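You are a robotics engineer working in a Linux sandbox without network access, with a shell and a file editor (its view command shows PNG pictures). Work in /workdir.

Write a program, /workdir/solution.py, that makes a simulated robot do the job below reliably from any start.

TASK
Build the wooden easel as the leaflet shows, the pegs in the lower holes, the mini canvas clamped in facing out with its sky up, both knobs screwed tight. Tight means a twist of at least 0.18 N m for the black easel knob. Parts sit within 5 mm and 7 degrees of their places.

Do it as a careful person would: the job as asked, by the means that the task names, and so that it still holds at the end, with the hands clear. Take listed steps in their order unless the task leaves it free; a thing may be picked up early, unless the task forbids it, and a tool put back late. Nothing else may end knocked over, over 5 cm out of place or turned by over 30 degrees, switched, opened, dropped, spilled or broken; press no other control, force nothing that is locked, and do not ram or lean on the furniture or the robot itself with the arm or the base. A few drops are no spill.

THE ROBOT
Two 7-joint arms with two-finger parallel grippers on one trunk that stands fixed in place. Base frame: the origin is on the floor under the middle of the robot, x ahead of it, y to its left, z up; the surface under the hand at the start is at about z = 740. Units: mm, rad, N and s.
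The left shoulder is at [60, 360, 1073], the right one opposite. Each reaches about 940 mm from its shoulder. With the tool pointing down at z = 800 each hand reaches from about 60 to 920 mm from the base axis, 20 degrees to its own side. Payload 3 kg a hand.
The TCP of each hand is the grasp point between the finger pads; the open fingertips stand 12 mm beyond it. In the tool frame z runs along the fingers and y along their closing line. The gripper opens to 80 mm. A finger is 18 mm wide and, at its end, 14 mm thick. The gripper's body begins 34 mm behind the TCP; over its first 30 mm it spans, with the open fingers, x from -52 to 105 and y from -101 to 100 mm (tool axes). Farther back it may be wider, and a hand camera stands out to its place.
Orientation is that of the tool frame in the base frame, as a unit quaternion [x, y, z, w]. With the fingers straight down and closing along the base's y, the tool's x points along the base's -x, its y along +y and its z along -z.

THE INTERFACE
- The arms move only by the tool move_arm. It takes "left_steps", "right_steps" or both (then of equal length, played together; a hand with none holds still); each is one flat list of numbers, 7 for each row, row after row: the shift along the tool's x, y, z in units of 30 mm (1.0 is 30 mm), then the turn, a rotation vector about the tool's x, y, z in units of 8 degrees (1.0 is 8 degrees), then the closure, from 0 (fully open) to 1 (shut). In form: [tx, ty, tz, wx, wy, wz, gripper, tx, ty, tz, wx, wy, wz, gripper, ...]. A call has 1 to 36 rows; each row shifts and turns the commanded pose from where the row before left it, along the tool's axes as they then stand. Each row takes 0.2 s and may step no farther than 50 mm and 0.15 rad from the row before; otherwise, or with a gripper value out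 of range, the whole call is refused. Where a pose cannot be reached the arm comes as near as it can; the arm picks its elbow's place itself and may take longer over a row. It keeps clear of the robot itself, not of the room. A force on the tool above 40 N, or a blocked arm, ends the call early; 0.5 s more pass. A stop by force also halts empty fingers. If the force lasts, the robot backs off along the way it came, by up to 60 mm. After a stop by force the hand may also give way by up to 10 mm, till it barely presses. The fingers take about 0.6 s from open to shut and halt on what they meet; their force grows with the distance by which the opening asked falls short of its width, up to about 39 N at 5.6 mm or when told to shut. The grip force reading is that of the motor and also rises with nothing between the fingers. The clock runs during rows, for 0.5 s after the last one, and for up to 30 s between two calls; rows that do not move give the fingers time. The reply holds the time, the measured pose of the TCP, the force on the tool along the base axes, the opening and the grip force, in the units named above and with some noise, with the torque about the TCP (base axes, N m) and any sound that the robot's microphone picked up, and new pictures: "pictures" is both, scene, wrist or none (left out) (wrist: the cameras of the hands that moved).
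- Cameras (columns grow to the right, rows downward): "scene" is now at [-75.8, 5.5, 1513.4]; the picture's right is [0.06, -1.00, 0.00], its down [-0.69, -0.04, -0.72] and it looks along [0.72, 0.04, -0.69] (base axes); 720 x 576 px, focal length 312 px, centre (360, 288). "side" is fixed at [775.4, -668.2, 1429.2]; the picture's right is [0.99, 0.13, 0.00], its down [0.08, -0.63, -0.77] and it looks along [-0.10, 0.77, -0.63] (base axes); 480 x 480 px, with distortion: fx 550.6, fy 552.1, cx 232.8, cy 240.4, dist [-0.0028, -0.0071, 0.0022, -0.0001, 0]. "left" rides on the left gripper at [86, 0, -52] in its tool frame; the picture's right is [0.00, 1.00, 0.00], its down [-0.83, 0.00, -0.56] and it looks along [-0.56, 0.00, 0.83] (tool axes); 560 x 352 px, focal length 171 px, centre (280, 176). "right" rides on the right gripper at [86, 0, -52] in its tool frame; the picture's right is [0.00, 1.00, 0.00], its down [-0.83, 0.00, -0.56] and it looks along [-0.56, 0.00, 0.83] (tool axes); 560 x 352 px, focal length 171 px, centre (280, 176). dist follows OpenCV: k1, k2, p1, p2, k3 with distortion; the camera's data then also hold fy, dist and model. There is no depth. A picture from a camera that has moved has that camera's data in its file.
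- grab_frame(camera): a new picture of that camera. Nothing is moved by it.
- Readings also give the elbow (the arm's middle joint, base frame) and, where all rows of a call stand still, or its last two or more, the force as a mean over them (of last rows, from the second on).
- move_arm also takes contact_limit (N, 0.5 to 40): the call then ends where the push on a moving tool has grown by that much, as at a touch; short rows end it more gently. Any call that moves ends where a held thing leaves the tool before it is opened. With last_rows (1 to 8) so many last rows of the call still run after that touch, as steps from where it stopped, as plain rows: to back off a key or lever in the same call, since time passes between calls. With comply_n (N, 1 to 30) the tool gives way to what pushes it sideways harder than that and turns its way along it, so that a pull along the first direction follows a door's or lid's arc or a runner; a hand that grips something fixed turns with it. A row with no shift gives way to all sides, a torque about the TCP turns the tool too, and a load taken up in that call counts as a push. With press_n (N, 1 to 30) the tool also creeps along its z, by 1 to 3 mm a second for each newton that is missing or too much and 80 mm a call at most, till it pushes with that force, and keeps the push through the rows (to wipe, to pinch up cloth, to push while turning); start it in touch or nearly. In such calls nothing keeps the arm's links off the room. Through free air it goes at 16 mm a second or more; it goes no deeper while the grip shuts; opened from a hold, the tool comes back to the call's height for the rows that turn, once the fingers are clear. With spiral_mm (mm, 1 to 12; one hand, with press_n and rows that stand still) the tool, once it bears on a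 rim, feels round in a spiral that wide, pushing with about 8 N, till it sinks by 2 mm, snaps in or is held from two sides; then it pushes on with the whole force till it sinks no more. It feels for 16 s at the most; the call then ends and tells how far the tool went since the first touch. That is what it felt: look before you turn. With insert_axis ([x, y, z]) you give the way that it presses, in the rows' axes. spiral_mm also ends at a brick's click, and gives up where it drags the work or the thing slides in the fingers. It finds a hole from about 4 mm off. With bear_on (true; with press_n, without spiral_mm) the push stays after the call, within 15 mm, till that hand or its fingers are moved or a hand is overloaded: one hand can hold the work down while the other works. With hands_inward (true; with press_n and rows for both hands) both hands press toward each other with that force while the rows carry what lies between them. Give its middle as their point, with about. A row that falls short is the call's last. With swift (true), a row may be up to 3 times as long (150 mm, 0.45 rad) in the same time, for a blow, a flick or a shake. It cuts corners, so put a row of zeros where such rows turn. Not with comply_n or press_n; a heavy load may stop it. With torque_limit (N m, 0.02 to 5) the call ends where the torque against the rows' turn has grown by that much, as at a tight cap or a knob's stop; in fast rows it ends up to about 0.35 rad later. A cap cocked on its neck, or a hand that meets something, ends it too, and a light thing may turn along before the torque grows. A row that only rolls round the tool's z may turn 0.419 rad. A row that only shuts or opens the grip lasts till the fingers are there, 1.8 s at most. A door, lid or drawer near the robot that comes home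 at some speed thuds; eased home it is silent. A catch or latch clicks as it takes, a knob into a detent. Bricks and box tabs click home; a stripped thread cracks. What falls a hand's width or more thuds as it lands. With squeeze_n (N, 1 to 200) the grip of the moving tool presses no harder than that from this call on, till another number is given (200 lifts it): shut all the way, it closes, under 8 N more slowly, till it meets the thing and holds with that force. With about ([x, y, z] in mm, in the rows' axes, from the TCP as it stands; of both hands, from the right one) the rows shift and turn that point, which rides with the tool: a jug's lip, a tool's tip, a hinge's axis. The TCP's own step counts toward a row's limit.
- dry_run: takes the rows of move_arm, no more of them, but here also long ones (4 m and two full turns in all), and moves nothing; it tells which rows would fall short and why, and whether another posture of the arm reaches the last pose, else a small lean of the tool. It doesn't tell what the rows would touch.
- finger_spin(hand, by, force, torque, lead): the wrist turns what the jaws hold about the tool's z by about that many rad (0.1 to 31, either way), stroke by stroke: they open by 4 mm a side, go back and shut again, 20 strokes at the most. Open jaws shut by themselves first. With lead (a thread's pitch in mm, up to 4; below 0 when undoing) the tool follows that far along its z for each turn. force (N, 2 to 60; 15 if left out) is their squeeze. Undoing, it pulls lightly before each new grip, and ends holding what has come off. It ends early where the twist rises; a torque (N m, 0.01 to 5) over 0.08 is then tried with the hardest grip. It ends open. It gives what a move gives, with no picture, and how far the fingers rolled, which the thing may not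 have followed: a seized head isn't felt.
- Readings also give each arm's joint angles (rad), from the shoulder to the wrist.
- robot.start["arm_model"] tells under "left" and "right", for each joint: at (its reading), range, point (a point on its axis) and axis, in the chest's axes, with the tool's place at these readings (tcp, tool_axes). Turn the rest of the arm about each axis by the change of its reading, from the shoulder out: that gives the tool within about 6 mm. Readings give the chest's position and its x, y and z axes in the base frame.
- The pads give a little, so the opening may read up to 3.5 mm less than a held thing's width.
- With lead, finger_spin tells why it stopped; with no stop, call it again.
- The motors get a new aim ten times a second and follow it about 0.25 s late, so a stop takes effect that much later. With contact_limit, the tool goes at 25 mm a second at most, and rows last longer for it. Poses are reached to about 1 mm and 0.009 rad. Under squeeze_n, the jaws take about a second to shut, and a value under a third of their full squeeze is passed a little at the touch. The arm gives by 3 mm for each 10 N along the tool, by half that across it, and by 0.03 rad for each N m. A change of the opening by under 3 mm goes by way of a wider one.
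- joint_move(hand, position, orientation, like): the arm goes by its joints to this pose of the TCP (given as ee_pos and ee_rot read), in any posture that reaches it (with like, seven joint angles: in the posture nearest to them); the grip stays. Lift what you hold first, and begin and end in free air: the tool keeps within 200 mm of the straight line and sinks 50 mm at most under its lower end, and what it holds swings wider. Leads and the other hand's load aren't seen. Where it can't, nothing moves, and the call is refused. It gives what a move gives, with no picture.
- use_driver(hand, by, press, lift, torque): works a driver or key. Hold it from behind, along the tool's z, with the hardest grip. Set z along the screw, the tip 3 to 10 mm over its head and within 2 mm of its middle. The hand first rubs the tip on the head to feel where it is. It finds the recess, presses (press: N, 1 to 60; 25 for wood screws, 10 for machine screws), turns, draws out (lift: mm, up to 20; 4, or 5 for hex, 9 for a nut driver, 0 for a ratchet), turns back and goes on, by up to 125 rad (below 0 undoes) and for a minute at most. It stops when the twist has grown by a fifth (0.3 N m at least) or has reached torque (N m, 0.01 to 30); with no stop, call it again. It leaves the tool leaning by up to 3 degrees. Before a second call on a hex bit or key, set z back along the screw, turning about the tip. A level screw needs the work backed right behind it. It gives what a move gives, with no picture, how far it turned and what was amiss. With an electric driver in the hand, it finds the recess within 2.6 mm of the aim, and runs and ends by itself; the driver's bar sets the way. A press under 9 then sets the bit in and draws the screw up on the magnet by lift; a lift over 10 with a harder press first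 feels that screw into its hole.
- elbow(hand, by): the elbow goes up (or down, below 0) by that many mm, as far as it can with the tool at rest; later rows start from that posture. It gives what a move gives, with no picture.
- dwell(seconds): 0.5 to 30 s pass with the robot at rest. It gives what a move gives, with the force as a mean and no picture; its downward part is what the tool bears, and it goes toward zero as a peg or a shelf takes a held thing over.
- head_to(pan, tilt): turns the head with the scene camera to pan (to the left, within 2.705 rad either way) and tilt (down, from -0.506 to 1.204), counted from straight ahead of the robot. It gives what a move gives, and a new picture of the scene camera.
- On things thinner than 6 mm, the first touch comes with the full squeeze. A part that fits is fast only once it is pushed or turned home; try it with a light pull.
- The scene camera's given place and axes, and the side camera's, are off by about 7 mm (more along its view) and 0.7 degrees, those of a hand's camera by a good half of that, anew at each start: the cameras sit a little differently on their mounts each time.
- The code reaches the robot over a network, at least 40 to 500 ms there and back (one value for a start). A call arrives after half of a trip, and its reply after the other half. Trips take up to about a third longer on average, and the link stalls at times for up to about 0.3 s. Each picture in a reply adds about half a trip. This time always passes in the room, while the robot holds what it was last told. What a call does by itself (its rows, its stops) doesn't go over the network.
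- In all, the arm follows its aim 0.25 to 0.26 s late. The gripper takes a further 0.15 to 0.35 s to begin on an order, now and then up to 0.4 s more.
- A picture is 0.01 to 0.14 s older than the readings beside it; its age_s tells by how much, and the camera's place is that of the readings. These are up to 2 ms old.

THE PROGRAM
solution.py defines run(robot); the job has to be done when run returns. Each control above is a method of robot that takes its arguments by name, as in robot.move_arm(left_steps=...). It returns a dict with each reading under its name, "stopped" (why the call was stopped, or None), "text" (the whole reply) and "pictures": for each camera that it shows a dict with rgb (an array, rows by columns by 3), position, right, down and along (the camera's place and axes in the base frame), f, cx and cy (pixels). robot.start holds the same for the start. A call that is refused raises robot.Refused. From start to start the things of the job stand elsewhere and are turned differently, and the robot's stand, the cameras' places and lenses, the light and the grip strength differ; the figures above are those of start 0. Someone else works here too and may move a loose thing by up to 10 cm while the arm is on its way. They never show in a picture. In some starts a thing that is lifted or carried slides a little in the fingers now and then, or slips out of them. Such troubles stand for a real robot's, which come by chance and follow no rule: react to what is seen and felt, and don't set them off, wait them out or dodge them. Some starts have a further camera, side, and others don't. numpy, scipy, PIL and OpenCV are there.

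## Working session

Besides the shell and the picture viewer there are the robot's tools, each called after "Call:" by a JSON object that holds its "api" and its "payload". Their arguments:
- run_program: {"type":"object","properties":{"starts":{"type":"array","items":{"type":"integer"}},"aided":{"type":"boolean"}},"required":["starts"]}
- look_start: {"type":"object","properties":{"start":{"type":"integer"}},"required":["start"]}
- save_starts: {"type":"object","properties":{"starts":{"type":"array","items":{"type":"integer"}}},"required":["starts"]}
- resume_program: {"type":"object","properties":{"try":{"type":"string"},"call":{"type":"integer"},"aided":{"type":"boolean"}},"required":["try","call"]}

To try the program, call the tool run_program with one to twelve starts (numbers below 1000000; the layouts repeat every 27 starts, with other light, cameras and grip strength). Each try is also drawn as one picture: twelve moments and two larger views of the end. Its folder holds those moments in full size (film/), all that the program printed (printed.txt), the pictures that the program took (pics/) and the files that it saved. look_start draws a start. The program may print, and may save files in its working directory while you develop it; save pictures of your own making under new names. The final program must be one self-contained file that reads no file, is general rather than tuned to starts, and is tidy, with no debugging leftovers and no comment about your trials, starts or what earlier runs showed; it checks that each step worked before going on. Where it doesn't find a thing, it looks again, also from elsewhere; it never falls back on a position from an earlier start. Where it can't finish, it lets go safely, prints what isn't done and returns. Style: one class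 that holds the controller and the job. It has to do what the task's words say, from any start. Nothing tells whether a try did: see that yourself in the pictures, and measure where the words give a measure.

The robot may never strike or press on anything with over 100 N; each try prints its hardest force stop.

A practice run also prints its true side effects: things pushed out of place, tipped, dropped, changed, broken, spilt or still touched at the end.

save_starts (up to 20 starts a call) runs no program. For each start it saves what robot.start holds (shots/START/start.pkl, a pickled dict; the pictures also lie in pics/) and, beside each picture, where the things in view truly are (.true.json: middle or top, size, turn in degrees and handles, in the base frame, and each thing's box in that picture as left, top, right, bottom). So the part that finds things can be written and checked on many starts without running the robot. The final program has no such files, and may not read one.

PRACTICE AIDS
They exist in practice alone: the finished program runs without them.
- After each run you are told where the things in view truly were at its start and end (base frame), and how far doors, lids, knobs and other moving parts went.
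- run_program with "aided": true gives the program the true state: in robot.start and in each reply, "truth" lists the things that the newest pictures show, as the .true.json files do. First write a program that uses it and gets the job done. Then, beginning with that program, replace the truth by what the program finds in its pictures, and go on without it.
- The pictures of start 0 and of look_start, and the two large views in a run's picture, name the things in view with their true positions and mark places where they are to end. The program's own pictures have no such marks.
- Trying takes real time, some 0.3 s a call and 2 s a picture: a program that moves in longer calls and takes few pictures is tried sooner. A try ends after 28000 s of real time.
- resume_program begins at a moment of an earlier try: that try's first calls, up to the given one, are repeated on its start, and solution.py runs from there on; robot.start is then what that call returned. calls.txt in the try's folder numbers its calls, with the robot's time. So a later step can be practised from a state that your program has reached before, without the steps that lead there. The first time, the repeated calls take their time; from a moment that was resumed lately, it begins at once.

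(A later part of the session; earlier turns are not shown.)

```bash
cd /workdir && cat src/a_math.py src/b_parts.py src/c_looks.py
```

```text
import copy
import itertools
from types import SimpleNamespace

import cv2
import numpy as np
from scipy.spatial.transform import Rotation

# ---------------------------------------------------------------- poses (4 x 4, mm)

X, Y, Z = np.eye(3)


def unit(v):
    v = np.asarray(v, float)
    return v / np.linalg.norm(v, axis=-1, keepdims=True)


def pose(position=(0, 0, 0), rotation=np.eye(3)):
    T = np.eye(4)
    T[:3, :3], T[:3, 3] = rotation, position
    return T


def shift(x=0, y=0, z=0):
    return pose((x, y, z))


def turn(axis, degrees):
    return pose(rotation=Rotation.from_rotvec(unit(axis) * np.radians(degrees)).as_matrix())


def twist(v):
    """The pose given by a shift and a rotation vector."""
    return pose(v[:3], Rotation.from_rotvec(v[3:]).as_matrix())


def rigid(T):
    """T without the rounding errors that pile up in its axes."""
    left, _, right = np.linalg.svd(T[:3, :3])
    return pose(T[:3, 3], left @ right)


def inverse(T):
    return pose(-T[:3, :3].T @ T[:3, 3], T[:3, :3].T)


def apply(T, points):
    return np.asarray(points, float) @ T[:3, :3].T + T[:3, 3]


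def moved(T, by):
    """T shifted along the base axes."""
    return pose(T[:3, 3] + by, T[:3, :3])


def rotvec(R):
    return Rotation.from_matrix(R).as_rotvec()


def turn_error(R):
    """Rotation vectors of many turns at once, for turns that are not near a half turn."""
    axes = (R - R.transpose(0, 2, 1))[:, (2, 0, 1), (1, 2, 0)]
    sines = np.linalg.norm(axes, axis=1) + 1e-12
    return axes * (np.arctan2(sines, np.einsum('nii->n', R) - 1) / sines)[:, None]


def apart(A, B):
    """Distance (mm) and angle (degrees) between two poses."""
    angle = 2 * np.arcsin(min(1, np.linalg.norm(A[:3, :3] - B[:3, :3]) / 8 ** 0.5))
    return np.linalg.norm(A[:3, 3] - B[:3, 3]), np.degrees(angle)


def heading(T):
    return np.degrees(np.arctan2(T[1, 0], T[0, 0]))


def between(A, B, step, degrees):
    """Evenly spaced poses from just after A up to B."""
    distance, angle = apart(A, B)
    n = int(max(1, np.ceil(distance / step), np.ceil(angle / degrees)))
    shares = np.arange(1, n + 1)[:, None] / n
    turns = Rotation.from_rotvec(shares * rotvec(A[:3, :3].T @ B[:3, :3])).as_matrix()
    return list(map(pose, A[:3, 3] + shares * (B[:3, 3] - A[:3, 3]), A[:3, :3] @ turns))


def through(corners, step, degrees):
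    """Evenly spaced poses from just after the first corner through all the others."""
    return [T for A, B in zip(corners, corners[1:]) if max(apart(A, B)) > 0.01
            for T in between(A, B, step, degrees)] or [corners[-1]]


DOWN = turn(Y, 180)     # the tool with its fingers straight down


# ---------------------------------------------------------------- boxes

def box(low, high, frame=np.eye(4)):
    """A box as its middle's pose and its half sizes."""
    low, high = np.array(low, float), np.array(high, float)
    return frame @ pose((low + high) / 2), np.abs(high - low) / 2


def placed(T, boxes):
    return [(T @ middle, half) for middle, half in boxes]


def box_gaps(A, a, B, b):
    """Gaps between pairs of boxes along their best separating axis."""
    R = np.einsum('nji,njk->nik', A[:, :3, :3], B[:, :3, :3])
    t = np.einsum('nji,nj->ni', A[:, :3, :3], B[:, :3, 3] - A[:, :3, 3])
    own = np.broadcast_to(np.eye(3), R.shape)
    other = R.transpose(0, 2, 1)
    crossed = np.cross(own[:, :, None], other[:, None]).reshape(-1, 9, 3)
    axes = np.concatenate([own, other, crossed], 1)
    length = np.linalg.norm(axes, axis=2)
    gaps = (np.abs(axes @ t[..., None]) - np.abs(axes) @ a[..., None]
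            - np.abs(axes @ R) @ b[..., None])[..., 0]
    return np.where(length > 1e-3, gaps / np.maximum(length, 1e-3), -np.inf).max(1)


def point_gaps(points, boxes):
    """Distances from points (..., 3) to each of the boxes."""
    B, half = map(np.array, zip(*boxes))
    origin = np.einsum('bji,bj->bi', B[:, :3, :3], B[:, :3, 3])
    x, y, z = (np.abs(points @ B[:, :3, i].T - origin[:, i]) - half[:, i] for i in range(3))
    outside = np.sqrt(np.maximum(x, 0) ** 2 + np.maximum(y, 0) ** 2 + np.maximum(z, 0) ** 2)
    return outside + np.minimum(np.maximum(np.maximum(x, y), z), 0)


def within(boxes, points, reach):
    """Those of the boxes that may come within reach of the points."""
    B, half = map(np.array, zip(*boxes))
    extent = (np.abs(B[:, :3, :3]) @ half[..., None])[..., 0] + reach
    points = points.reshape(-1, 3)
    near = ((B[:, :3, 3] + extent > points.min(0)) & (B[:, :3, 3] - extent < points.max(0))).all(1)
    return list(itertools.compress(boxes, near))


def clearance(frames, body, obstacles, far=40.0):
    """For each of the frames, the least gap between the body's boxes and the obstacles."""
    frames = np.asarray(frames).reshape(-1, 4, 4)
    least = np.full(len(frames), float(far))
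    A, a = map(np.array, zip(*body))
    A, radii = frames[:, None] @ A, np.linalg.norm(a, axis=1)
    obstacles = obstacles and within(obstacles, A[..., :3, 3], radii.max() + far)
    if obstacles:
        B, b = map(np.array, zip(*obstacles))
        k, i, j = np.nonzero(point_gaps(A[..., :3, 3], obstacles) - radii[:, None] < far)
        np.minimum.at(least, k, box_gaps(A[k, i], a[i], B[j], b[j]))
    return least


# ---------------------------------------------------------------- the arms

def arm_from_model(model, chest):
    axes = unit(model['axis']) @ chest[:3, :3].T
    low, high = np.array(model['range']).T
    return SimpleNamespace(
        at=np.array(model['at']), low=low, high=high, axes=axes,
        skew=np.array([np.cross(np.eye(3), axis) for axis in axes]),
        points=apply(chest, model['point']),
        tool=chest @ pose(model['tcp'], np.array(model['tool_axes']).T))


def forward(arm, Q):
    """Tool poses, joint points and joint axes for the postures Q (n x 7)."""
    angle = (np.atleast_2d(Q) - arm.at)[..., None, None]
    steps = np.zeros(angle.shape[:2] + (4, 4))
    steps[..., :3, :3] = (np.eye(3) + np.sin(angle) * arm.skew
                          + (1 - np.cos(angle)) * (arm.skew @ arm.skew))
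    steps[..., :3, 3] = arm.points - (steps[..., :3, :3] @ arm.points[..., None])[..., 0]
    steps[..., 3, 3] = 1
    for i in range(1, 7):
        steps[:, i] = steps[:, i - 1] @ steps[:, i]
    points = (steps[..., :3, :3] @ arm.points[..., None])[..., 0] + steps[..., :3, 3]
    axes = (steps[..., :3, :3] @ arm.axes[..., None])[..., 0]
    return steps[:, 6] @ arm.tool, points, axes


def joint_room(arm, Q):
    """How far the postures are from the nearest joint limit or from a stretched elbow."""
    room = np.minimum(Q - arm.low, arm.high - Q)
    return np.minimum(room.min(-1), Q[..., 3] - STRETCHED)


STRETCHED = 0.47    # the elbow's reading at which the arm is longest


def solve(arm, targets, Q, rounds=40, ease=0.0):
    """Damped least squares from the postures Q; ease pulls them away from the joint limits."""
    Q = np.array(np.atleast_2d(Q), float)
    targets = np.broadcast_to(targets, (len(Q), 4, 4))
    low = np.where(np.arange(7) == 3, STRETCHED, arm.low)
    middle, span = (low + arm.high) / 2, (arm.high - low) / 2
    for i in range(rounds):
        tools, points, axes = forward(arm, Q)
        error = np.c_[(targets[:, :3, 3] - tools[:, :3, 3]) / 300,
                      turn_error(targets[:, :3, :3] @ tools[:, :3, :3].transpose(0, 2, 1))]
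        reached = np.linalg.norm(error, axis=1) < 1.5e-3
        easing = ease and i < rounds - 10
        if reached.all() and not easing:
            break
        J = np.concatenate([np.cross(axes, tools[:, None, :3, 3] - points) / 300, axes], 2)
        pull = -ease * ((Q - middle) / span) ** 3 if easing else 0 * Q
        error = error - np.einsum('nij,ni->nj', J, pull)
        normal = J.transpose(0, 2, 1) @ J + 1e-3 * np.eye(6)
        step = pull + (J @ np.linalg.solve(normal, error[..., None]))[..., 0]
        step *= np.minimum(1, 0.4 / (np.abs(step).max(1, keepdims=True) + 1e-9))
        Q = np.clip(Q + step, low, arm.high)
    return Q, reached


def link_spheres(arm, Q):
    """Middles (n x m x 3) and radii of spheres that cover the arm up to the flange."""
    tools, points, axes = forward(arm, Q)
    shoulder, elbow, wrist, across = points[:, 1], points[:, 3], points[:, 5], axes[:, 5]
    tcp, z = tools[:, :3, 3], tools[:, :3, 2]
    spheres = [(0.5 * (shoulder + elbow), 85), (elbow, 110)]
    spheres += [(wrist + t * (elbow - wrist), 85) for t in (0.75, 0.55)]
    spheres += [(wrist + t * (elbow - wrist) + side * across, 55)
                for t in (0.35, 0.17, 0) for side in (-75, 0, 75)]
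    spheres += [(tcp - back * z, radius) for back, radius in ((135, 48), (165, 48), (200, 52), (240, 52))]
    return np.stack([s[0] for s in spheres], 1), np.array([s[1] for s in spheres], float)


def finger_boxes(opening):
    boxes = []
    for side in (1, -1):
        pad = opening / 2
        boxes.append(box((-9, side * pad, -6), (9, side * (pad + 14), 12)))
        boxes.append(box((-10, side * (pad + 1), -16), (10, side * (pad + 20), -6)))
        boxes.append(box((-10.5, side * (pad + 1), -34), (10.5, side * (pad + 26), -16)))
    return boxes


PALM = [box((-22, -102, -70), (22, 102, -34)), box((-32, -102, -112), (32, 102, -70)),
        box((76, -14, -88), (114, 14, -50)), box((25, -6, -100), (80, 6, -72)),
        box((-53, -14, -86), (-22, 14, -46)), box((-30, -90, -135), (30, 90, -105))]


# ---------------------------------------------------------------- the parts
# Each part has its own frame: x along its length, its front towards -y, z = 0 at its foot.

RAIL = shift(0, 12, 56.4) @ turn(X, -10)    # the top of the base's rail; z runs up the uprights
SOCKET = 30.0                               # depth of the rail's sockets
SIDES = (60, -60)                           # where the uprights stand along the rail
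PEG_HOLE = 62 - SOCKET                      # heights above the rail ...
LEDGE_SEAT = PEG_HOLE + 7
CANVAS_SEAT = LEDGE_SEAT + 16
CLAMP_SEAT = CANVAS_SEAT + 127 - 7
CROWN_SEAT = 236 - SOCKET
KNOB_SEAT = CROWN_SEAT + 12
STUD_TIP = 260 - SOCKET

BLOCKS = {
    'base': [box((-120, -80, 0), (120, 80, 16)), box((-110, -20, -44), (110, 20, 0), RAIL)],
    'upright': [box((-8, -8, 0), (8, 8, 230)), box((-5.5, -5.5, 0), (5.5, 5.5, 236))],
    'trough': [box((-100, -2, 0), (100, 34, 14)), box((-100, -34, 0), (100, 34, 4)),
               box((-100, -34, 0), (100, -28.5, 14))],
    'ledge': [box((-110, -26.5, 0), (110, 26.5, 16)), box((-110, -26.5, 0), (110, -18.5, 23))],
    'clamp': [box((-82, -26.5, 7), (82, 26.5, 23)), box((-82, -26.5, 0), (82, -18.5, 23))],
    'crown': [box((-85, -12, 0), (85, 12, 12))],
    'canvas': [box((-89, -8, 0), (89, 8, 127))],
    'block': [box((-90, -20, 0), (90, 20, 32))],
    'stand': [box((-60, -40, 0), (60, 40, 12)), box((-60, 10, 0), (60, 20, 34)),
              box((-60, -20, 0), (60, -10, 34))],
    'peg': [], 'knob': [box((-6, -6, 6), (6, 6, 20))],
}
RODS = {    # radius, bottom and top of what is round about a part's z
    'upright': [(3, 236, 260)], 'peg': [(3, 0, 28), (7, 28, 48)], 'knob': [(7.5, 0, 6), (13.4, 6, 17.7)],
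}
SOLIDS = {kind: boxes + [box((-r, -r, low), (r, r, high)) for r, low, high in RODS.get(kind, ())]
          for kind, boxes in BLOCKS.items()}
CORES = {kind: boxes + [box((-0.72 * r, -0.72 * r, low), (0.72 * r, 0.72 * r, high), turn(Z, angle))
                        for r, low, high in RODS.get(kind, ()) for angle in (0, 45)]
         for kind, boxes in BLOCKS.items()}


def bulk(kind):
    """The largest box of a part."""
    return max(CORES[kind], key=lambda solid: solid[1].prod())


def loop(points):
    points = np.array(points, float)
    return list(zip(points, np.roll(points, -1, 0)))


def loft(*loops):
    """The edges of polygons with equally many corners, and those that join them."""
    joins = [pair for a, b in zip(loops, loops[1:]) for pair in zip(np.array(a), np.array(b))]
    return sum(map(loop, loops), joins)


def profile(length, corners):
    return loft(*[[(x, y, z) for y, z in corners] for x in (-length / 2, length / 2)])


def slab(length, width, height):
    return profile(length, [(-width / 2, 0), (width / 2, 0), (width / 2, height), (-width / 2, height)])


def square(size, x, y, z):
    return [(x + a * size / 2, y + b * size / 2, z) for a, b in ((1, 1), (-1, 1), (-1, -1), (1, -1))]


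def circle(radius, frame):
    angles = np.arange(12) * np.pi / 6
    return loop(apply(frame, 1.02 * radius * np.c_[np.cos(angles), np.sin(angles), 0 * angles]))


def slots(y, *heights):
    return [edge for x in SIDES for z in heights for edge in loop(square(17.5, x, y, z))]


EDGES = {
    'base': slab(240, 160, 16) + [apply(RAIL, edge) for edge in (
        profile(220, [(-20, -44.5), (20, -37.5), (20, 0), (-20, 0)])
        + loop(square(16.8, 60, 0, 0)) + loop(square(16.8, -60, 0, 0)))],
    'upright': loft(square(16, 0, 0, 0), square(16, 0, 0, 230), square(11, 0, 0, 236)) + [
        edge for y in (-8, 8) for z in (62, 84) for edge in circle(3.3, shift(0, y, z) @ turn(X, 90))],
    'trough': slots(16, 0, 14) + profile(200, [
        (-34, 0), (34, 0), (34, 14), (-2, 14), (-2, 4), (-28.5, 4), (-28.5, 14), (-34, 14)]),
    'ledge': slots(9.5, 0, 16) + profile(220, [
        (-26.5, 0), (26.5, 0), (26.5, 16), (-18.5, 16), (-18.5, 23), (-26.5, 23)]),
    'clamp': slots(9.5, 7, 23) + profile(164, [
        (-26.5, 0), (-18.5, 0), (-18.5, 7), (26.5, 7), (26.5, 23), (-26.5, 23)]),
    'crown': slab(170, 24, 12) + [edge for x in SIDES for z in (0, 12) for edge in circle(4, shift(x, 0, z))],
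    'canvas': slab(178, 16, 127),
    'block': slab(180, 40, 32) + circle(3.75, shift(-68, 0, 32)) + circle(3.75, shift(-23, 0, 32)),
    'stand': profile(120, [(-40, 0), (40, 0), (40, 12), (20, 12), (20, 34), (10, 34), (10, 12),
                           (-10, 12), (-10, 34), (-20, 34), (-20, 12), (-40, 12)]),
    'peg': [], 'knob': circle(3, shift(z=20)),
}


def edge_points(kind, eye, spacing):
    """Points on a part's edges, as seen from eye, with the edges' directions."""
    edges = list(EDGES[kind])
    for radius, low, high in RODS.get(kind, ()):
        toward = np.degrees(np.arctan2(eye[1], eye[0]))
        aside = np.degrees(np.arccos(min(1, radius / np.hypot(*eye[:2]))))
        edges += [apply(turn(Z, toward + side * aside), [(radius, 0, low), (radius, 0, high)])
                  for side in (1, -1)]
        for z, faces in ((low, eye[2] < low), (high, eye[2] > high)):
            edges += [(a, b) for a, b in circle(radius, shift(z=z))
                      if faces or (a + b)[:2] @ eye[:2] > 2 * radius ** 2]
    start, end = np.array(edges, float).transpose(1, 0, 2)
    counts = np.ceil(np.linalg.norm(end - start, axis=1) / spacing).astype(int)
    edge = np.repeat(np.arange(len(counts)), counts)
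    along = (np.arange(len(edge)) - (np.cumsum(counts) - counts)[edge] + 0.5) / counts[edge]
    return start[edge] + along[:, None] * (end - start)[edge], unit(end - start)[edge]


def lattice(boxes, counts=(2, 2, 2), inset=0.0):
    """Points spread through the boxes; by default their corners."""
    grid = np.array(list(itertools.product(*[np.linspace(-1, 1, n) for n in counts])))
    return np.concatenate([apply(middle, grid * np.maximum(half - inset, 0)) for middle, half in boxes])


def grown(boxes, by):
    return [(middle, half + by) for middle, half in boxes]


def hidden(eye, points, boxes):
    """Whether one of the boxes lies between the eye and each of the points."""
    blocked = np.zeros(len(points), bool)
    for middle, half in boxes:
        origin = (eye - middle[:3, 3]) @ middle[:3, :3]
        rays = middle[:3, :3].T @ (points - eye).T + 1e-9
        first, second = (-half - origin)[:, None] / rays, (half - origin)[:, None] / rays
        enter, leave = np.minimum(first, second).max(0), np.maximum(first, second).min(0)
        blocked |= (enter < leave) & (enter < 1) & (enter > 0)
    return blocked


# ---------------------------------------------------------------- the leaflet's steps

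def leaflet_step(kind, seat, top, gate, feel, force, turns=(0,), aside=0):
    """A part's seat in the rail's frame. Along the seat's z, the part may first touch at the height
    top and is caught below the height gate; feel is the spacing of the search for that opening."""
    return SimpleNamespace(kind=kind, seat=seat, top=top, gate=gate, feel=feel, force=force,
                           turns=turns, aside=aside)


ROUND = range(0, 360, 30)
STEPS = [
    *[leaflet_step('upright', shift(x, 0, -SOCKET), SOCKET, 20, 2, 12, (0, 180)) for x in SIDES],
    leaflet_step('trough', shift(0, -16, 0), STUD_TIP, 194, 3, 6),
    *[leaflet_step('peg', shift(x, 20, PEG_HOLE) @ turn(X, 90), 28, 21, 1.5, 3, (90, 270)) for x in SIDES],
    leaflet_step('ledge', shift(0, -9.5, LEDGE_SEAT), STUD_TIP - LEDGE_SEAT, 194 - LEDGE_SEAT, 3, 6),
    leaflet_step('canvas', shift(0, -18, CANVAS_SEAT), 7, 3.5, 2, 4, aside=-15),
    leaflet_step('clamp', shift(0, -9.5, CLAMP_SEAT), STUD_TIP - 7 - CLAMP_SEAT, 12, 3, 6),
    leaflet_step('crown', shift(0, 0, CROWN_SEAT), STUD_TIP - CROWN_SEAT, 17, 1.3, 6, (0, 180)),
    *[leaflet_step('knob', shift(x, 0, KNOB_SEAT), STUD_TIP - KNOB_SEAT, 8.5, 1.3, 3, ROUND) for x in SIDES],
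]
PLAY = {    # how much fitted parts may be off their seats, along and about their own axes
    'upright': ((0, 0, 0), (0.5, 0.5, 0)), 'peg': ((0.3, 0.3, 3), (1, 1, 0)), 'canvas': ((2.5, 1, 0.5), (0.5, 0.2, 0.3)),
    **dict.fromkeys(('trough', 'ledge', 'clamp', 'crown', 'knob'), ((1.2, 1.2, 0.7), (0.5, 0.2, 0.4)))}
FEELING = [(0, 0)] + [(r * np.cos(a), r * np.sin(a)) for r, n in ((1, 6), (2, 12))
                      for a in np.pi / 2 + np.arange(n) * 2 * np.pi / n]


def built(count):
    """The boxes, in the base's frame, of the parts that so many steps put on it."""
    return [solid for step in STEPS[:count] for solid in placed(RAIL @ step.seat, SOLIDS[step.kind])]


# ---------------------------------------------------------------- ways to take hold of the parts

def hold(pose, opening, width, cost, lift=45, mode='firm', fits=True):
    """The tool's pose in a part's frame; fits tells whether the part may be fitted from this grip."""
    return SimpleNamespace(pose=pose, opening=opening, width=width, cost=cost, lift=lift, mode=mode, fits=fits)


def from_above(x, y, floor, roll, tilt):
    """The tool, tilted about its closing line, with its fingertips just above the floor."""
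    depth = 12 * np.cos(np.radians(tilt)) + 9 * abs(np.sin(np.radians(tilt)))
    return shift(x, y, floor + depth + 1.4) @ DOWN @ turn(Z, roll) @ turn(Y, tilt)


def across(y, floor, opening, width, places, tilts, frame=np.eye(4), **more):
    """Grips across a part's width, at places along its length."""
    return [hold(frame @ from_above(x, y, floor, roll, tilt), opening, width, 0.6 * abs(x) + abs(tilt), **more)
            for x in places for roll in (0, 180) for tilt in tilts]


def pressing(top, y=0, frame=np.eye(4), opening=40):
    """The fingertips on a part's top, to push it or to slide it over the table."""
    return [hold(frame @ shift(0, y, top) @ DOWN @ turn(Z, roll) @ turn(Y, sign * tilt)
                 @ shift(9 * sign * np.sign(tilt), 0, -12), opening, opening, tilt, 0, 'press')
            for roll in (90, -90) for tilt in (0, 20, 35, 50) for sign in {1, 1 - 2 * bool(tilt)}]


LYING = [turn(Z, roll) @ shift(-8, 0, 0) @ turn(Y, 90) for roll in (0, 90, 180, 270)]   # an upright's sides
GRIPS = {
    'base': across(0, -27, 62, 39.8, [0], (0, 20, -20, 35, -35), RAIL, lift=8),
    'upright': [hold(side @ from_above(-112, 0, 0, roll, tilt), opening, 15.3, cost + 10 * (tilt != 28), fits=tilt == 28)
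                for side in LYING for opening, cost in ((30, 0), (22, 15))
                for roll, tilt in ((180, 28), (180, 0), (0, 0))],
    'trough': across(-31.2, 4, 17, 5.3, (0, 20, -20), (0, 15, -15)),
    'ledge': across(-22.5, 16, 18, 8.8, (0, 20, -20), (0, 15, -15)),
    'clamp': across(0, 6, 64, 52.6, (0, 20, -20), (0, 15, -15, 30, -30)),
    'crown': across(0, 0, 38, 22.9, (0, 30, -30), (0, 20, -20, 35, -35)),
    'canvas': across(0, 107, 34, 15.7, (0, 30, -30), (0, 20, -20, 35, -35, 50, -50)),
    'peg': [hold(shift(z=42) @ DOWN @ turn(Y, tilt), 26, 13.2, abs(tilt))
            for tilt in (0, 15, -15, 30, -30, 45, 60, 75)],
    'knob': [hold(shift(z=16) @ DOWN, 40, 26.5, 0)],
}
SPINS = {'peg': range(0, 360, 15), 'knob': ROUND}    # turns about z that change nothing
DRAGS = {
    'base': [hold(RAIL @ shift(x, 0, -13) @ turn(X, 10 + lean) @ DOWN @ turn(Z, roll) @ turn(Y, tilt),
                  66, 42, 0.4 * abs(x) + abs(tilt) + 2 * abs(lean + 10), 0, 'soft')
             for x in (0, 45, -45, 90, -90) for roll in (0, 180) for tilt in (0, 25, -25, 45, -45)
             for lean in (-10, 5, 20, -25)],
    'upright': [each for side in LYING for each in pressing(16, 0, side @ shift(-115))],
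    'trough': pressing(14, 10), 'ledge': pressing(16), 'clamp': pressing(23), 'crown': pressing(12),
}
NUDGES = {      # for each side from which a fitted part is pushed to its seat, the ways to do it
    'canvas': [[push for roll in (0, 90) for push in pressing(89.5, 0, shift(z=55) @ turn(Y, side) @ turn(Z, roll), 0)]
               for side in (90, -90)],
    'peg': [pressing(46.5, -5, opening=0)],
}


# ---------------------------------------------------------------- how the parts look

COLOUR = {'base': 'wood', 'upright': 'wood', 'ledge': 'wood', 'crown': 'wood', 'block': 'thing',
          'stand': 'thing', 'trough': 'teal', 'clamp': 'dark', 'peg': 'dark', 'knob': 'black',
          'canvas': 'thing'}
PAINTING = [(lattice([box((-70, 8 * side, low), (70, 8 * side, high))], (9, 1, 3)), colour, side * Y)
            for low, high, paint in ((88, 112, 'dark'), (35, 43, 'teal'))       # the sky and the sea
            for side, colour in ((-1, paint), (1, 'plain'))]
HALOS = {kind: np.array([edge[0] for edge in circle(radius, shift(z=z))])       # free space round small parts
         for kind, radius, z in (('knob', 26, 18), ('peg', 20, 40))}


def resting(frame, length, width, height, turns=(0, 180), colour=None):
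    """A way to lie on the table: the part's frame, and a level section to look for."""
    return SimpleNamespace(frames=[turn(Z, angle) @ frame for angle in turns],
                           length=length, width=width, height=height, colour=colour)


RESTS = {
    'base': [resting(shift(), 240, 160, 14)],
    'upright': [resting(shift(118, 0, 8) @ turn(Y, -90) @ turn(Z, roll), 236, 16, 12) for roll in (0, 90)],
    'trough': [resting(shift(), 200, 68, 10)],
    'ledge': [resting(shift(), 220, 53, 14)],
    'clamp': [resting(shift(), 164, 53, 20)],
    'crown': [resting(shift(), 170, 24, 10, [0])],
    'block': [resting(shift(), 180, 40, 28, [0])],
    'stand': [resting(shift(), 120, 80, 10, [0])],
    'canvas': [resting(shift(z=z), 178, 16, z + 126, colour='white') for z in (12, 0)],
    'peg': [resting(shift(), 14, 14, 40, [0])],
    'knob': [resting(shift(z=z), 26, 26, z + 17, [0]) for z in (32, 0)],
}


def ramp(values, start, end):
    return np.clip((values - start) / (end - start), 0, 1)


def tones(image):
    """Red and blue against green, and the brightness, all as logarithms."""
    red, green, blue = np.log(cv2.GaussianBlur(image, (0, 0), 0.7) + 10).transpose(2, 0, 1)
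    return np.dstack([red - green, blue - green, green])


def usual_tone(samples):
    """The commonest of the tones; where that surface lies in several lights, as it is in the warmest."""
    distances = np.linalg.norm(samples[:, None, :2] - samples[:, :2], axis=2)
    counts = (distances < 0.04).sum(1)
    common = (counts > 0.4 * counts.max()) & (distances[counts.argmax()] < 0.2)
    warmest = np.where(common, samples[:, 0] - samples[:, 1], -np.inf).argmax()
    return np.median(samples[distances[warmest] < 0.07], 0)


def oddness(tone):
    """How far tones, relative to the table's, are from those of the table under the same or a cooler light."""
    a, b = tone[..., 0], tone[..., 1]
    return np.hypot(a + b, np.maximum(a - b, 0)) / 2 ** 0.5


def table_light(tone):
    """The table's tones all over a picture, as they change with the light that falls on it."""
    small = cv2.resize(tone, None, fx=0.25, fy=0.25, interpolation=cv2.INTER_NEAREST)
    light = np.zeros_like(small)
    for _ in range(3):
        table = (oddness(small - light) < 0.055).astype(np.float32)
        usual = np.median(small[table > 0], 0) if table.mean() > 0.05 else np.zeros(3, np.float32)
        weights = cv2.GaussianBlur(table, (0, 0), 7)[..., None]
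        light = (cv2.GaussianBlur(small * table[..., None], (0, 0), 7) + 0.1 * usual) / (weights + 0.1)
    return cv2.resize(light, tone.shape[1::-1])


def colour_maps(tone):
    """How well each pixel fits each kind of surface, from its tones relative to the table's."""
    a, b, light = tone.transpose(2, 0, 1)
    warm, red = a - b, a + 0.72 * b
    thing = ramp(oddness(tone), 0.08, 0.15)
    grey = thing * ramp(warm, 0.7, 0.5) * ramp(np.abs(red), 0.14, 0.08)
    teal, dark = ramp(a, -0.15, -0.3), ramp(warm, 0.25, 0.45) * ramp(red, 0.05, 0.11)
    return {'thing': thing, 'teal': teal, 'dark': dark, 'plain': (1 - teal) * (1 - dark),
            'wood': ramp(warm, 0.35, 0.5) * ramp(red, 0.11, 0.05) * ramp(red, -0.25, -0.18),
            'black': grey * ramp(light, 0.2, -0.1), 'white': grey * ramp(light, -0.1, 0.2)}


def read(image, pixels, how=cv2.INTER_LINEAR):
    pixels = np.atleast_2d(pixels).astype(np.float32)
    shape = pixels.shape[:-1]
    if pixels.size == 0:
        return np.zeros(shape + image.shape[2:], np.float32)
    values = cv2.remap(image, pixels.reshape(len(pixels), -1, 2), None, how, borderMode=cv2.BORDER_REPLICATE)
    return values.reshape(shape + image.shape[2:])


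def contrast(image, pixels, normals, reach):
    """Offsets along the normals, in half pixels, and the strength of an edge at each."""
    offsets = np.arange(-reach - 0.5, reach + 0.75, 0.5)
    line = pixels[:, None] + offsets[:, None] * normals[:, None]
    aside = normals[:, None, ::-1] * (0.8, -0.8)
    colours = sum(read(image, line + k * aside, cv2.INTER_CUBIC) for k in (-1, 0, 1)) / 3
    change = np.linalg.norm(colours[:, 2:] - colours[:, :-2], axis=2)
    return offsets[1:-1], change / (colours.mean((1, 2))[:, None] + 40)


def nearest_edge(offsets, strength):
    """For each line of strengths, the place of its likeliest peak and the peak's height."""
    before, at, after = strength[:, :-2], strength[:, 1:-1], strength[:, 2:]
    merit = (at >= before) * (at > after) * np.sqrt(at) * np.exp(-(offsets[1:-1] / offsets[-1]) ** 2)
    best = np.arange(len(at)), merit.argmax(1)
    before, at, after = before[best], at[best], after[best]
    place = offsets[1:-1][best[1]] + 0.25 * (before - after) / np.minimum(before - 2 * at + after, -1e-6)
    return np.where(merit[best] > 0, place, 0), np.where(merit[best] > 0, at, 0)


def rectangles(evidence, length, width, count):
    """Column, row and angle of the rectangles that are most filled and least surrounded."""
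    rows, columns = evidence.shape
    size = int(np.hypot(rows, columns))
    inner = np.round([length, width]).astype(int) | 1
    outer = inner + 8
    found = []
    for angle in range(0, 180, 3 if length > 1.2 * width else 180):
        M = cv2.getRotationMatrix2D((columns / 2, rows / 2), angle, 1)
        M[:, 2] += (size - columns) / 2, (size - rows) / 2
        turned = cv2.warpAffine(evidence, M, (size, size))
        inside, around = (cv2.boxFilter(turned, -1, tuple(map(int, k)), normalize=False) for k in (inner, outer))
        score = inside / inner.prod() - (around - inside) / (outer.prod() - inner.prod())
        for _ in range(count):
            _, best, _, at = cv2.minMaxLoc(score)
            found.append((best, *cv2.invertAffineTransform(M) @ (*at, 1), angle))
            cv2.rectangle(score, np.subtract(at, outer // 2), np.add(at, outer // 2), -1, -1)
    kept = []
    for score, column, row, angle in sorted(found, reverse=True):
        if score > 0.12 and all(np.hypot(column - c, row - r) > 0.25 * length + 4 for c, r, _ in kept):
            kept.append((column, row, angle))
    return kept[:count]


def tiles(mask, left=0, top=0):
    """Rectangles (left, top, right, bottom) that cover a mask closely."""
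    if not mask.any():
        return []
    x, y, width, height = cv2.boundingRect(mask)
    mask, left, top = mask[y:y + height, x:x + width].copy(), left + x, top + y
    if (mask == 0).sum() < max(120, 0.15 * mask.size):
        return [(left, top, left + width, top + height)]
    if width > height:
        return tiles(mask[:, :width // 2], left, top) + tiles(mask[:, width // 2:], left + width // 2, top)
    return tiles(mask[:height // 2], left, top) + tiles(mask[height // 2:], left, top + height // 2)
```

```bash
cd /workdir && cat src/m_motion.py
```

```text
# ---------------------------------------------------------------- the controller

HANDS = ('left', 'right')
OTHER = {'left': 'right', 'right': 'left'}
OUTWARD = {'left': 1, 'right': -1}
CELL, GRID_CORNER, GRID_SIZE = 2.0, np.array([440.0, -700.0]), (330, 800)    # the map of the table
TABLE = 740.0
TABLETOP = [box((480, -1500, TABLE - 200), (1400, 900, TABLE))]
HOVER = shift(0, 0, -45)    # where the hand waits before a grip
STATIONS = {    # places of a hand's camera for a survey: x, y, height, bearing, tilt
    'left': [(520, 380, 320, 0, 0), (520, 80, 320, 0, 10), (680, 130, 290, -90, 34),
             (850, 130, 300, 180, 30), (860, 400, 300, 180, 30), (660, 540, 300, -90, 20)],
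    'right': [(520, -330, 320, 0, 0), (520, -60, 320, 0, 10), (680, -120, 290, 90, 34),
              (850, -130, 300, 180, 30), (870, -380, 300, 180, 30), (640, -400, 300, 90, 25)]}
CAMERA = shift(86, 0, -52) @ turn(Y, -34) @ turn(Z, 90)     # a hand's camera in the tool's frame
SIGHTS = np.array([turn(Z, bearing) @ turn(Y, 90 + dip) @ shift(z=-distance) @ turn(Z, roll)    # cameras round a point
                   for bearing in range(0, 360, 20) for dip in (5, 25, 50, 75)
                   for distance in (160, 210, 270) for roll in range(30, 360, 60)])
FIXTURES = ('stand', 'block')
FOUND, SURE = 0.25, 0.42    # how well the pictures must bear out a part: from afar and from near by


class Easel:
    """Finds the parts with the hands' cameras and builds the easel. A step that does not work
    raises RuntimeError; the robot then clears its hands, looks again and repeats the step."""

    def __init__(self, robot):
        self.robot = robot
        start = robot.start
        chest = pose(start['chest position'], np.array(start['chest axes']).T)
        self.arm = {hand: arm_from_model(start['arm_model'][hand], chest) for hand in HANDS}
        self.held, self.in_tool, self.grip, self.at_work = (dict.fromkeys(HANDS) for _ in range(4))
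        self.note(start)
        self.aim = dict(self.tool)
        self.opening = dict.fromkeys(HANDS, 80.0)
        self.parts = [SimpleNamespace(kind=kind, pose=None, seat=None) for kind in (
            'base trough ledge clamp canvas stand knob knob block upright upright crown peg peg').split()]
        self.base = self.parts[0]
        self.room = [box((500, -900, TABLE), (1100, 900, TABLE + 160)),     # until the table is mapped
                     box((1000, -900, TABLE), (1200, 900, TABLE + 310))]
        self.outline = None
        self.mounting = dict.fromkeys(HANDS, shift())
        self.table_tone = {}
        self.surveys = 0
        self.reserve = 0.01     # how near a joint may come to its limit

    # ------------------------------------------------------------ readings and rows

    def note(self, reply):
        self.reply = reply
        self.tool = {hand: pose(reply[hand + '_ee_pos'],
                                Rotation.from_quat(reply[hand + '_ee_rot']).as_matrix())
                     for hand in HANDS}
        self.joints = {hand: np.array(reply[hand + '_joint angles']) for hand in HANDS}
        self.width = {hand: reply[hand + '_grip_width'] for hand in HANDS}
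        for hand, part in self.held.items():
            if part:
                self.place(part, self.tool[hand] @ self.in_tool[hand])
        return reply

    def drive(self, hand, poses, **options):
        """Runs the tool through the poses, one row each. Tells whether it got to the end."""
        for first in range(0, len(poses), 36):
            rows, at = [], self.aim[hand]
            for T in poses[first:first + 36]:
                step, at = inverse(at) @ T, T
                rows += [*step[:3, 3] / 30, *np.degrees(rotvec(step[:3, :3])) / 8,
                         1 - self.opening[hand] / 80]
            steps = {hand + '_steps': [float(value) for value in rows]}
            reply = self.note(self.robot.move_arm(pictures='none', **steps, **options))
            distance, angle = apart(self.tool[hand], at)
            arrived = not reply['stopped'] and distance < 9 and angle < 4
            self.aim[hand] = at if arrived else self.tool[hand]
            if self.held[hand] and self.width[hand] < self.grip[hand].width / 2:
                part, self.held[hand] = self.held[hand], None
                self.place(part, None)
                raise RuntimeError('the %s slipped out of the fingers' % part.kind)
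            if not arrived:
                return False
        return True

    def line(self, hand, goal, step=20, degrees=5, **options):
        return self.drive(hand, between(self.aim[hand], goal, step, degrees), **options)

    def settle(self, hand, goal, tolerance=0.5):
        """Steps on till the measured pose, not just the commanded one, is at the goal."""
        for _ in range(3):
            distance, angle = apart(self.tool[hand], goal)
            if distance < tolerance and angle < 0.3:
                break
            self.aim[hand] = self.tool[hand]
            if not self.line(hand, goal, contact_limit=4):
                break

    def fingers(self, hand, opening, **options):
        self.opening[hand] = float(np.clip(opening, 0, 80))
        self.drive(hand, [self.aim[hand]], **options)

    # ------------------------------------------------------------ where things are

    def known(self, but=()):
        return [part for part in self.parts
                if part.pose is not None and not any(part is other for other in but)]

    def loose(self, kind):
        return [part for part in self.known() if part.kind == kind and part.seat is None]

    def group(self, part):
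        """The part and, if it is the base, all that has been fitted to it."""
        return [part] + [other for other in self.parts if part is self.base and other.seat is not None]

    def place(self, part, T):
        part.pose = T
        for other in self.group(part)[1:]:
            other.pose = None if T is None else T @ RAIL @ other.seat

    def shape(self, part):
        return SOLIDS[part.kind] + [solid for other in self.group(part)[1:]
                                    for solid in placed(RAIL @ other.seat, SOLIDS[other.kind])]

    def solids(self, parts, shapes=SOLIDS):
        return [solid for part in parts for solid in placed(part.pose, shapes[part.kind])]

    def surroundings(self, part):
        return self.room + self.solids(self.known(self.group(part)))

    def obstacles(self, hand, but=()):
        """Everything on the table that the hand does not hold, and the other arm."""
        held = self.group(self.held[hand]) if self.held[hand] else []
        return self.room + self.solids(self.known([*but, *held])) + self.arm_boxes(OTHER[hand])

    def arm_boxes(self, hand):
        middles, radii = link_spheres(self.arm[hand], self.joints[hand])
        boxes = [(pose(middle), np.full(3, 0.85 * r)) for middle, r in zip(middles[0], radii)]
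        return boxes + placed(self.tool[hand], PALM + finger_boxes(self.width[hand]))

    def body(self, hand):
        part = self.held[hand]
        if part is None:
            return PALM + finger_boxes(self.opening[hand])
        return PALM + finger_boxes(self.width[hand]) + placed(self.in_tool[hand], self.shape(part))

    def inside_table(self, points):
        """How far each point lies within the table's outline."""
        edges = unit(np.roll(self.outline, -1, 0) - self.outline)
        return ((points[..., None, :2] - self.outline) * edges[:, ::-1] * (-1, 1)).sum(-1).min(-1)

    # ------------------------------------------------------------ planning the arms' ways

    def link_gaps(self, hand, Q, obstacles):
        middles, radii = link_spheres(self.arm[hand], Q)
        return (point_gaps(middles, within(obstacles, middles, 140) + TABLETOP).min(-1) - radii).min(-1)

    def postures(self, hand, targets):
        """For each target, postures that reach it, and how much joint room each has."""
        arm, targets = self.arm[hand], np.asarray(targets).reshape(-1, 4, 4)
        seeds = np.array([[0, 0.4, 0, 1.8, wrist, 1.0, roll]
                          for wrist in (-1.8, 0, 1.8) for roll in (-2.6, -0.8, 1.0)])
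        Q = np.tile(seeds, (len(targets), 1, 1))
        way = targets[:, :3, 3] - 200 * targets[:, :3, 2] - arm.points[1]
        Q[..., 0] = (np.arctan2(way[:, 1], way[:, 0]) * arm.axes[0, 2])[:, None]
        Q, reached = solve(arm, np.repeat(targets, len(seeds), 0), Q.reshape(-1, 7), 45, 0.12)
        room = np.where(reached, joint_room(arm, Q), -1)
        if reached.any():
            room[reached] = np.minimum(room[reached], self.link_gaps(hand, Q[reached], self.obstacles(hand)) / 25)
        return Q.reshape(len(targets), -1, 7), room.reshape(len(targets), -1)

    def follow(self, hand, paths, start):
        """The postures that the arm goes through along each path, and whether it can."""
        arm, length = self.arm[hand], max(map(len, paths))
        poses = np.array([path + path[-1:] * (length - len(path)) for path in paths])
        Q, track = np.broadcast_to(start, (len(paths), 7)), []
        possible, least = np.ones(len(paths), bool), np.minimum(self.reserve, joint_room(arm, Q) - 0.01)
        for i in range(length):
            after, reached = solve(arm, poses[:, i], Q, 8)
            possible &= reached & (np.abs(after - Q).max(1) < 0.7) & (joint_room(arm, after) > least)
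            Q = after
            track.append(Q)
        return poses, np.stack(track, 1), possible

    def candidates(self, hand, goal):
        """Paths to the goal: over arches of several heights, with the turns that suit the joints."""
        arm, start, now = self.arm[hand], self.aim[hand], self.joints[hand]
        Q, room = self.postures(hand, [goal])
        ends = []
        for i in np.argsort(np.abs(Q[0] - now).sum(1)):
            if room[0, i] > 0 and all(np.abs(Q[0, i] - q).max() > 0.8 for q in ends):
                ends.append(Q[0, i])
        swings = [[start, goal]] + [
            [start, *forward(arm, now + np.linspace(0, 1, 5)[1:-1, None] * (q - now))[0], goal] for q in ends[:3]]
        top = max(start[2, 3], goal[2, 3])
        for swing, lift, pull in itertools.product(swings, (0, 40, 100, 170, 260), (0, 0.6)):
            corners = [T[:3, 3] + (top + lift - T[2, 3]) * (Z + pull * unit((arm.points[1] - T[:3, 3]) * (1, 1, 0)))
                       for T in (start, goal)]
            stations = [pose(at, T[:3, :3]) for at, T in zip(np.linspace(*corners, len(swing)), swing)]
            yield through([start, *stations, goal], 28 if self.held[hand] else 35, 7)

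    def route(self, hand, goal, then=()):
        """Rows through free air to the goal, from which the arm can go on through `then`."""
        paths = list(self.candidates(hand, goal))
        poses, track, possible = self.follow(hand, paths, self.joints[hand])
        _, onward, goes_on = self.follow(hand, [through([goal, *then], 30, 7)] * len(paths), track[:, -1])
        obstacles, body = self.obstacles(hand), self.body(hand)
        needed = [min(12, clearance([self.aim[hand], goal], body, boxes).min() - 1.5)
                  for boxes in (obstacles, TABLETOP)]
        best = np.inf, None
        for k in sorted(np.nonzero(possible & goes_on)[0], key=lambda k: len(paths[k])):
            n = len(paths[k])
            if n > best[0]:
                break
            gaps = [clearance(poses[k, :n], body, boxes) for boxes in (obstacles, TABLETOP)]
            links = self.link_gaps(hand, np.r_[track[k, :n], onward[k]], obstacles)
            if (np.min(gaps, 1) < needed).any() or links.min() < min(0, links[0] - 1):
                continue
            room = joint_room(self.arm[hand], np.r_[track[k, n // 4:], onward[k]]).min()
            cost = (n + 0.5 * np.maximum(30 - np.min([*gaps, links[:n] + 15], 0), 0).sum()
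                    + 150 * max(0.3 - room, 0))
            if self.held[hand]:
                middles = (poses[k, :n] @ self.in_tool[hand] @ bulk(self.held[hand].kind)[0])[:, :3, 3]
                cost += 0.1 * np.maximum(30 - self.inside_table(middles), 0).sum()
            if cost < best[0]:
                best = cost, paths[k]
        return best[1]

    def go(self, hand, path):
        if path is None:
            raise RuntimeError('the %s hand finds no way' % hand)
        if not self.drive(hand, path):
            raise RuntimeError('the %s hand was stopped on its way' % hand)

    def travel(self, hand, goal, then=()):
        self.go(hand, self.route(hand, goal, then))

    def way_out(self, hand):
        """Rows that take the hand up and back to the robot, if need be first backing off."""
        for back in (0, 70, 140, 210):
            start = self.aim[hand] @ shift(z=-back)
            trial, out = self.imagine(), through([self.aim[hand], start], 25, 5) * bool(back)
            trial.reserve = self.reserve
            if out and not trial.slide(hand, out):
                break
            for y in (430, 250, 100):
                goal = shift(430, y * OUTWARD[hand], TABLE + 330) @ DOWN
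                for T in (goal, pose(goal[:3, 3], start[:3, :3]), goal @ turn(Z, 150), goal @ turn(Z, -150)):
                    path = trial.route(hand, T)
                    if path:
                        return out + path
        return None

    def rest(self, hand):
        """Puts the arm out of the way, in its plain posture."""
        goal = shift(430, 430 * OUTWARD[hand], TABLE + 330) @ DOWN
        if max(apart(self.aim[hand], goal)) > 5:
            self.go(hand, self.way_out(hand))
        posture = solve(self.arm[hand], goal, [0, 0, 0, 2.2, 0, 1.0, 0])[0][0]
        if np.abs(posture - self.joints[hand]).max() > 0.3:
            self.note(self.robot.joint_move(
                hand=hand, position=goal[:3, 3].tolist(), like=posture.tolist(),
                orientation=Rotation.from_matrix(goal[:3, :3]).as_quat().tolist()))
            self.aim[hand] = self.tool[hand]

    # ------------------------------------------------------------ choosing hand, grip and way

    def imagine(self, more_room=()):
        """A copy of the controller to plan with."""
        trial = copy.copy(self)
        for name in ('aim', 'tool', 'joints', 'opening', 'width', 'held', 'in_tool'):
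            setattr(trial, name, dict(getattr(self, name)))
        trial.room, trial.reserve = self.room + list(more_room), 0.06
        return trial

    def ease(self, hand, part, poses, grips):
        """The cost of holding the part at each pose with each grip; infinite where the hand cannot."""
        tools = np.array(poses)[:, None] @ np.array([grip.pose for grip in grips])
        openings = np.array([grip.opening for grip in grips])
        obstacles, gaps = self.obstacles(hand, [part]), np.zeros(tools.shape[:2])
        for opening in set(openings):
            body, alike = PALM + finger_boxes(opening), tools[:, openings == opening]
            gaps[:, openings == opening] = np.min(
                [clearance(alike, body, obstacles, 10), clearance(alike @ HOVER, body, obstacles, 10),
                 8 * clearance(alike, body, TABLETOP, 2)], 0).reshape(len(poses), -1)
        costs = np.where(gaps > 1, 4 * np.maximum(10 - gaps, 0), np.inf)
        free = np.isfinite(costs)
        if free.any():
            Q, room = self.postures(hand, tools[free])
            hovers = np.repeat(tools[free] @ HOVER, Q.shape[1], 0)
            Q, reached = solve(self.arm[hand], hovers, Q.reshape(-1, 7), 6)
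            room = np.minimum(room, np.where(reached, joint_room(self.arm[hand], Q), -1).reshape(room.shape)).max(1)
            costs[free] += np.where(room > 0.05, 150 * np.maximum(0.35 - room, 0), np.inf)
        return costs

    def slide(self, hand, path, but=()):
        """In imagination: runs the hand through the poses. Tells whether it can, without touching."""
        track, possible = self.follow(hand, [path], self.joints[hand])[1:]
        body, obstacles = PALM + finger_boxes(self.width[hand]), self.obstacles(hand, but)
        gaps = clearance([self.aim[hand], *path], body, obstacles, 3)
        self.aim[hand], self.tool[hand], self.joints[hand] = path[-1], path[-1], track[0, -1]
        return possible[0] and gaps.min() > min(1, gaps[0] - 0.5)

    def glide(self, hand, tools, *but):
        """In imagination: goes through free air to the first pose and straight on through the others."""
        path = self.route(hand, tools[0], tools[1:])
        return path and self.slide(hand, path + through(tools, 15, 5), but)

    def rehearse(self, plan):
        trial, hand, grip = self.imagine(), plan.hand, plan.grip
        at = plan.part.pose @ plan.spin @ grip.pose
        trial.opening[hand] = trial.width[hand] = grip.opening
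        if not trial.glide(hand, [at @ HOVER, at, moved(at, grip.lift * Z)], plan.part):
            return False
        trial.held[hand], trial.in_tool[hand], trial.width[hand] = plan.part, inverse(grip.pose), grip.width
        return trial.glide(hand, [T @ grip.pose for T in plan.way.poses], plan.part)

    def choose(self, part, grips, ways):
        """The best hand, grip and way; a way lists the part's poses from free air to its place."""
        spins = [turn(Z, angle) for angle in SPINS.get(part.kind, [0])]
        plans = []
        for hand in HANDS if grips and ways else ():
            taking = self.ease(hand, part, part.pose @ spins, grips) + [grip.cost for grip in grips]
            best = [i for i in np.argsort(taking.min(0))[:10] if taking[:, i].min() < np.inf]
            if best:
                placing = self.ease(hand, part, [way.poses[-1] for way in ways], [grips[i] for i in best])
                plans += [SimpleNamespace(part=part, hand=hand, grip=grips[i], way=way, spin=spins[k],
                                          cost=taking[k, i] + cost + way.cost)
                          for way, costs in zip(ways, placing) for i, cost in zip(best, costs)
                          for k in np.nonzero(taking[:, i] + cost < np.inf)[0]]
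        plans.sort(key=lambda plan: plan.cost)
        return next(filter(self.rehearse, plans[:8] + plans[8::len(plans) // 20 + 1]), None)
```

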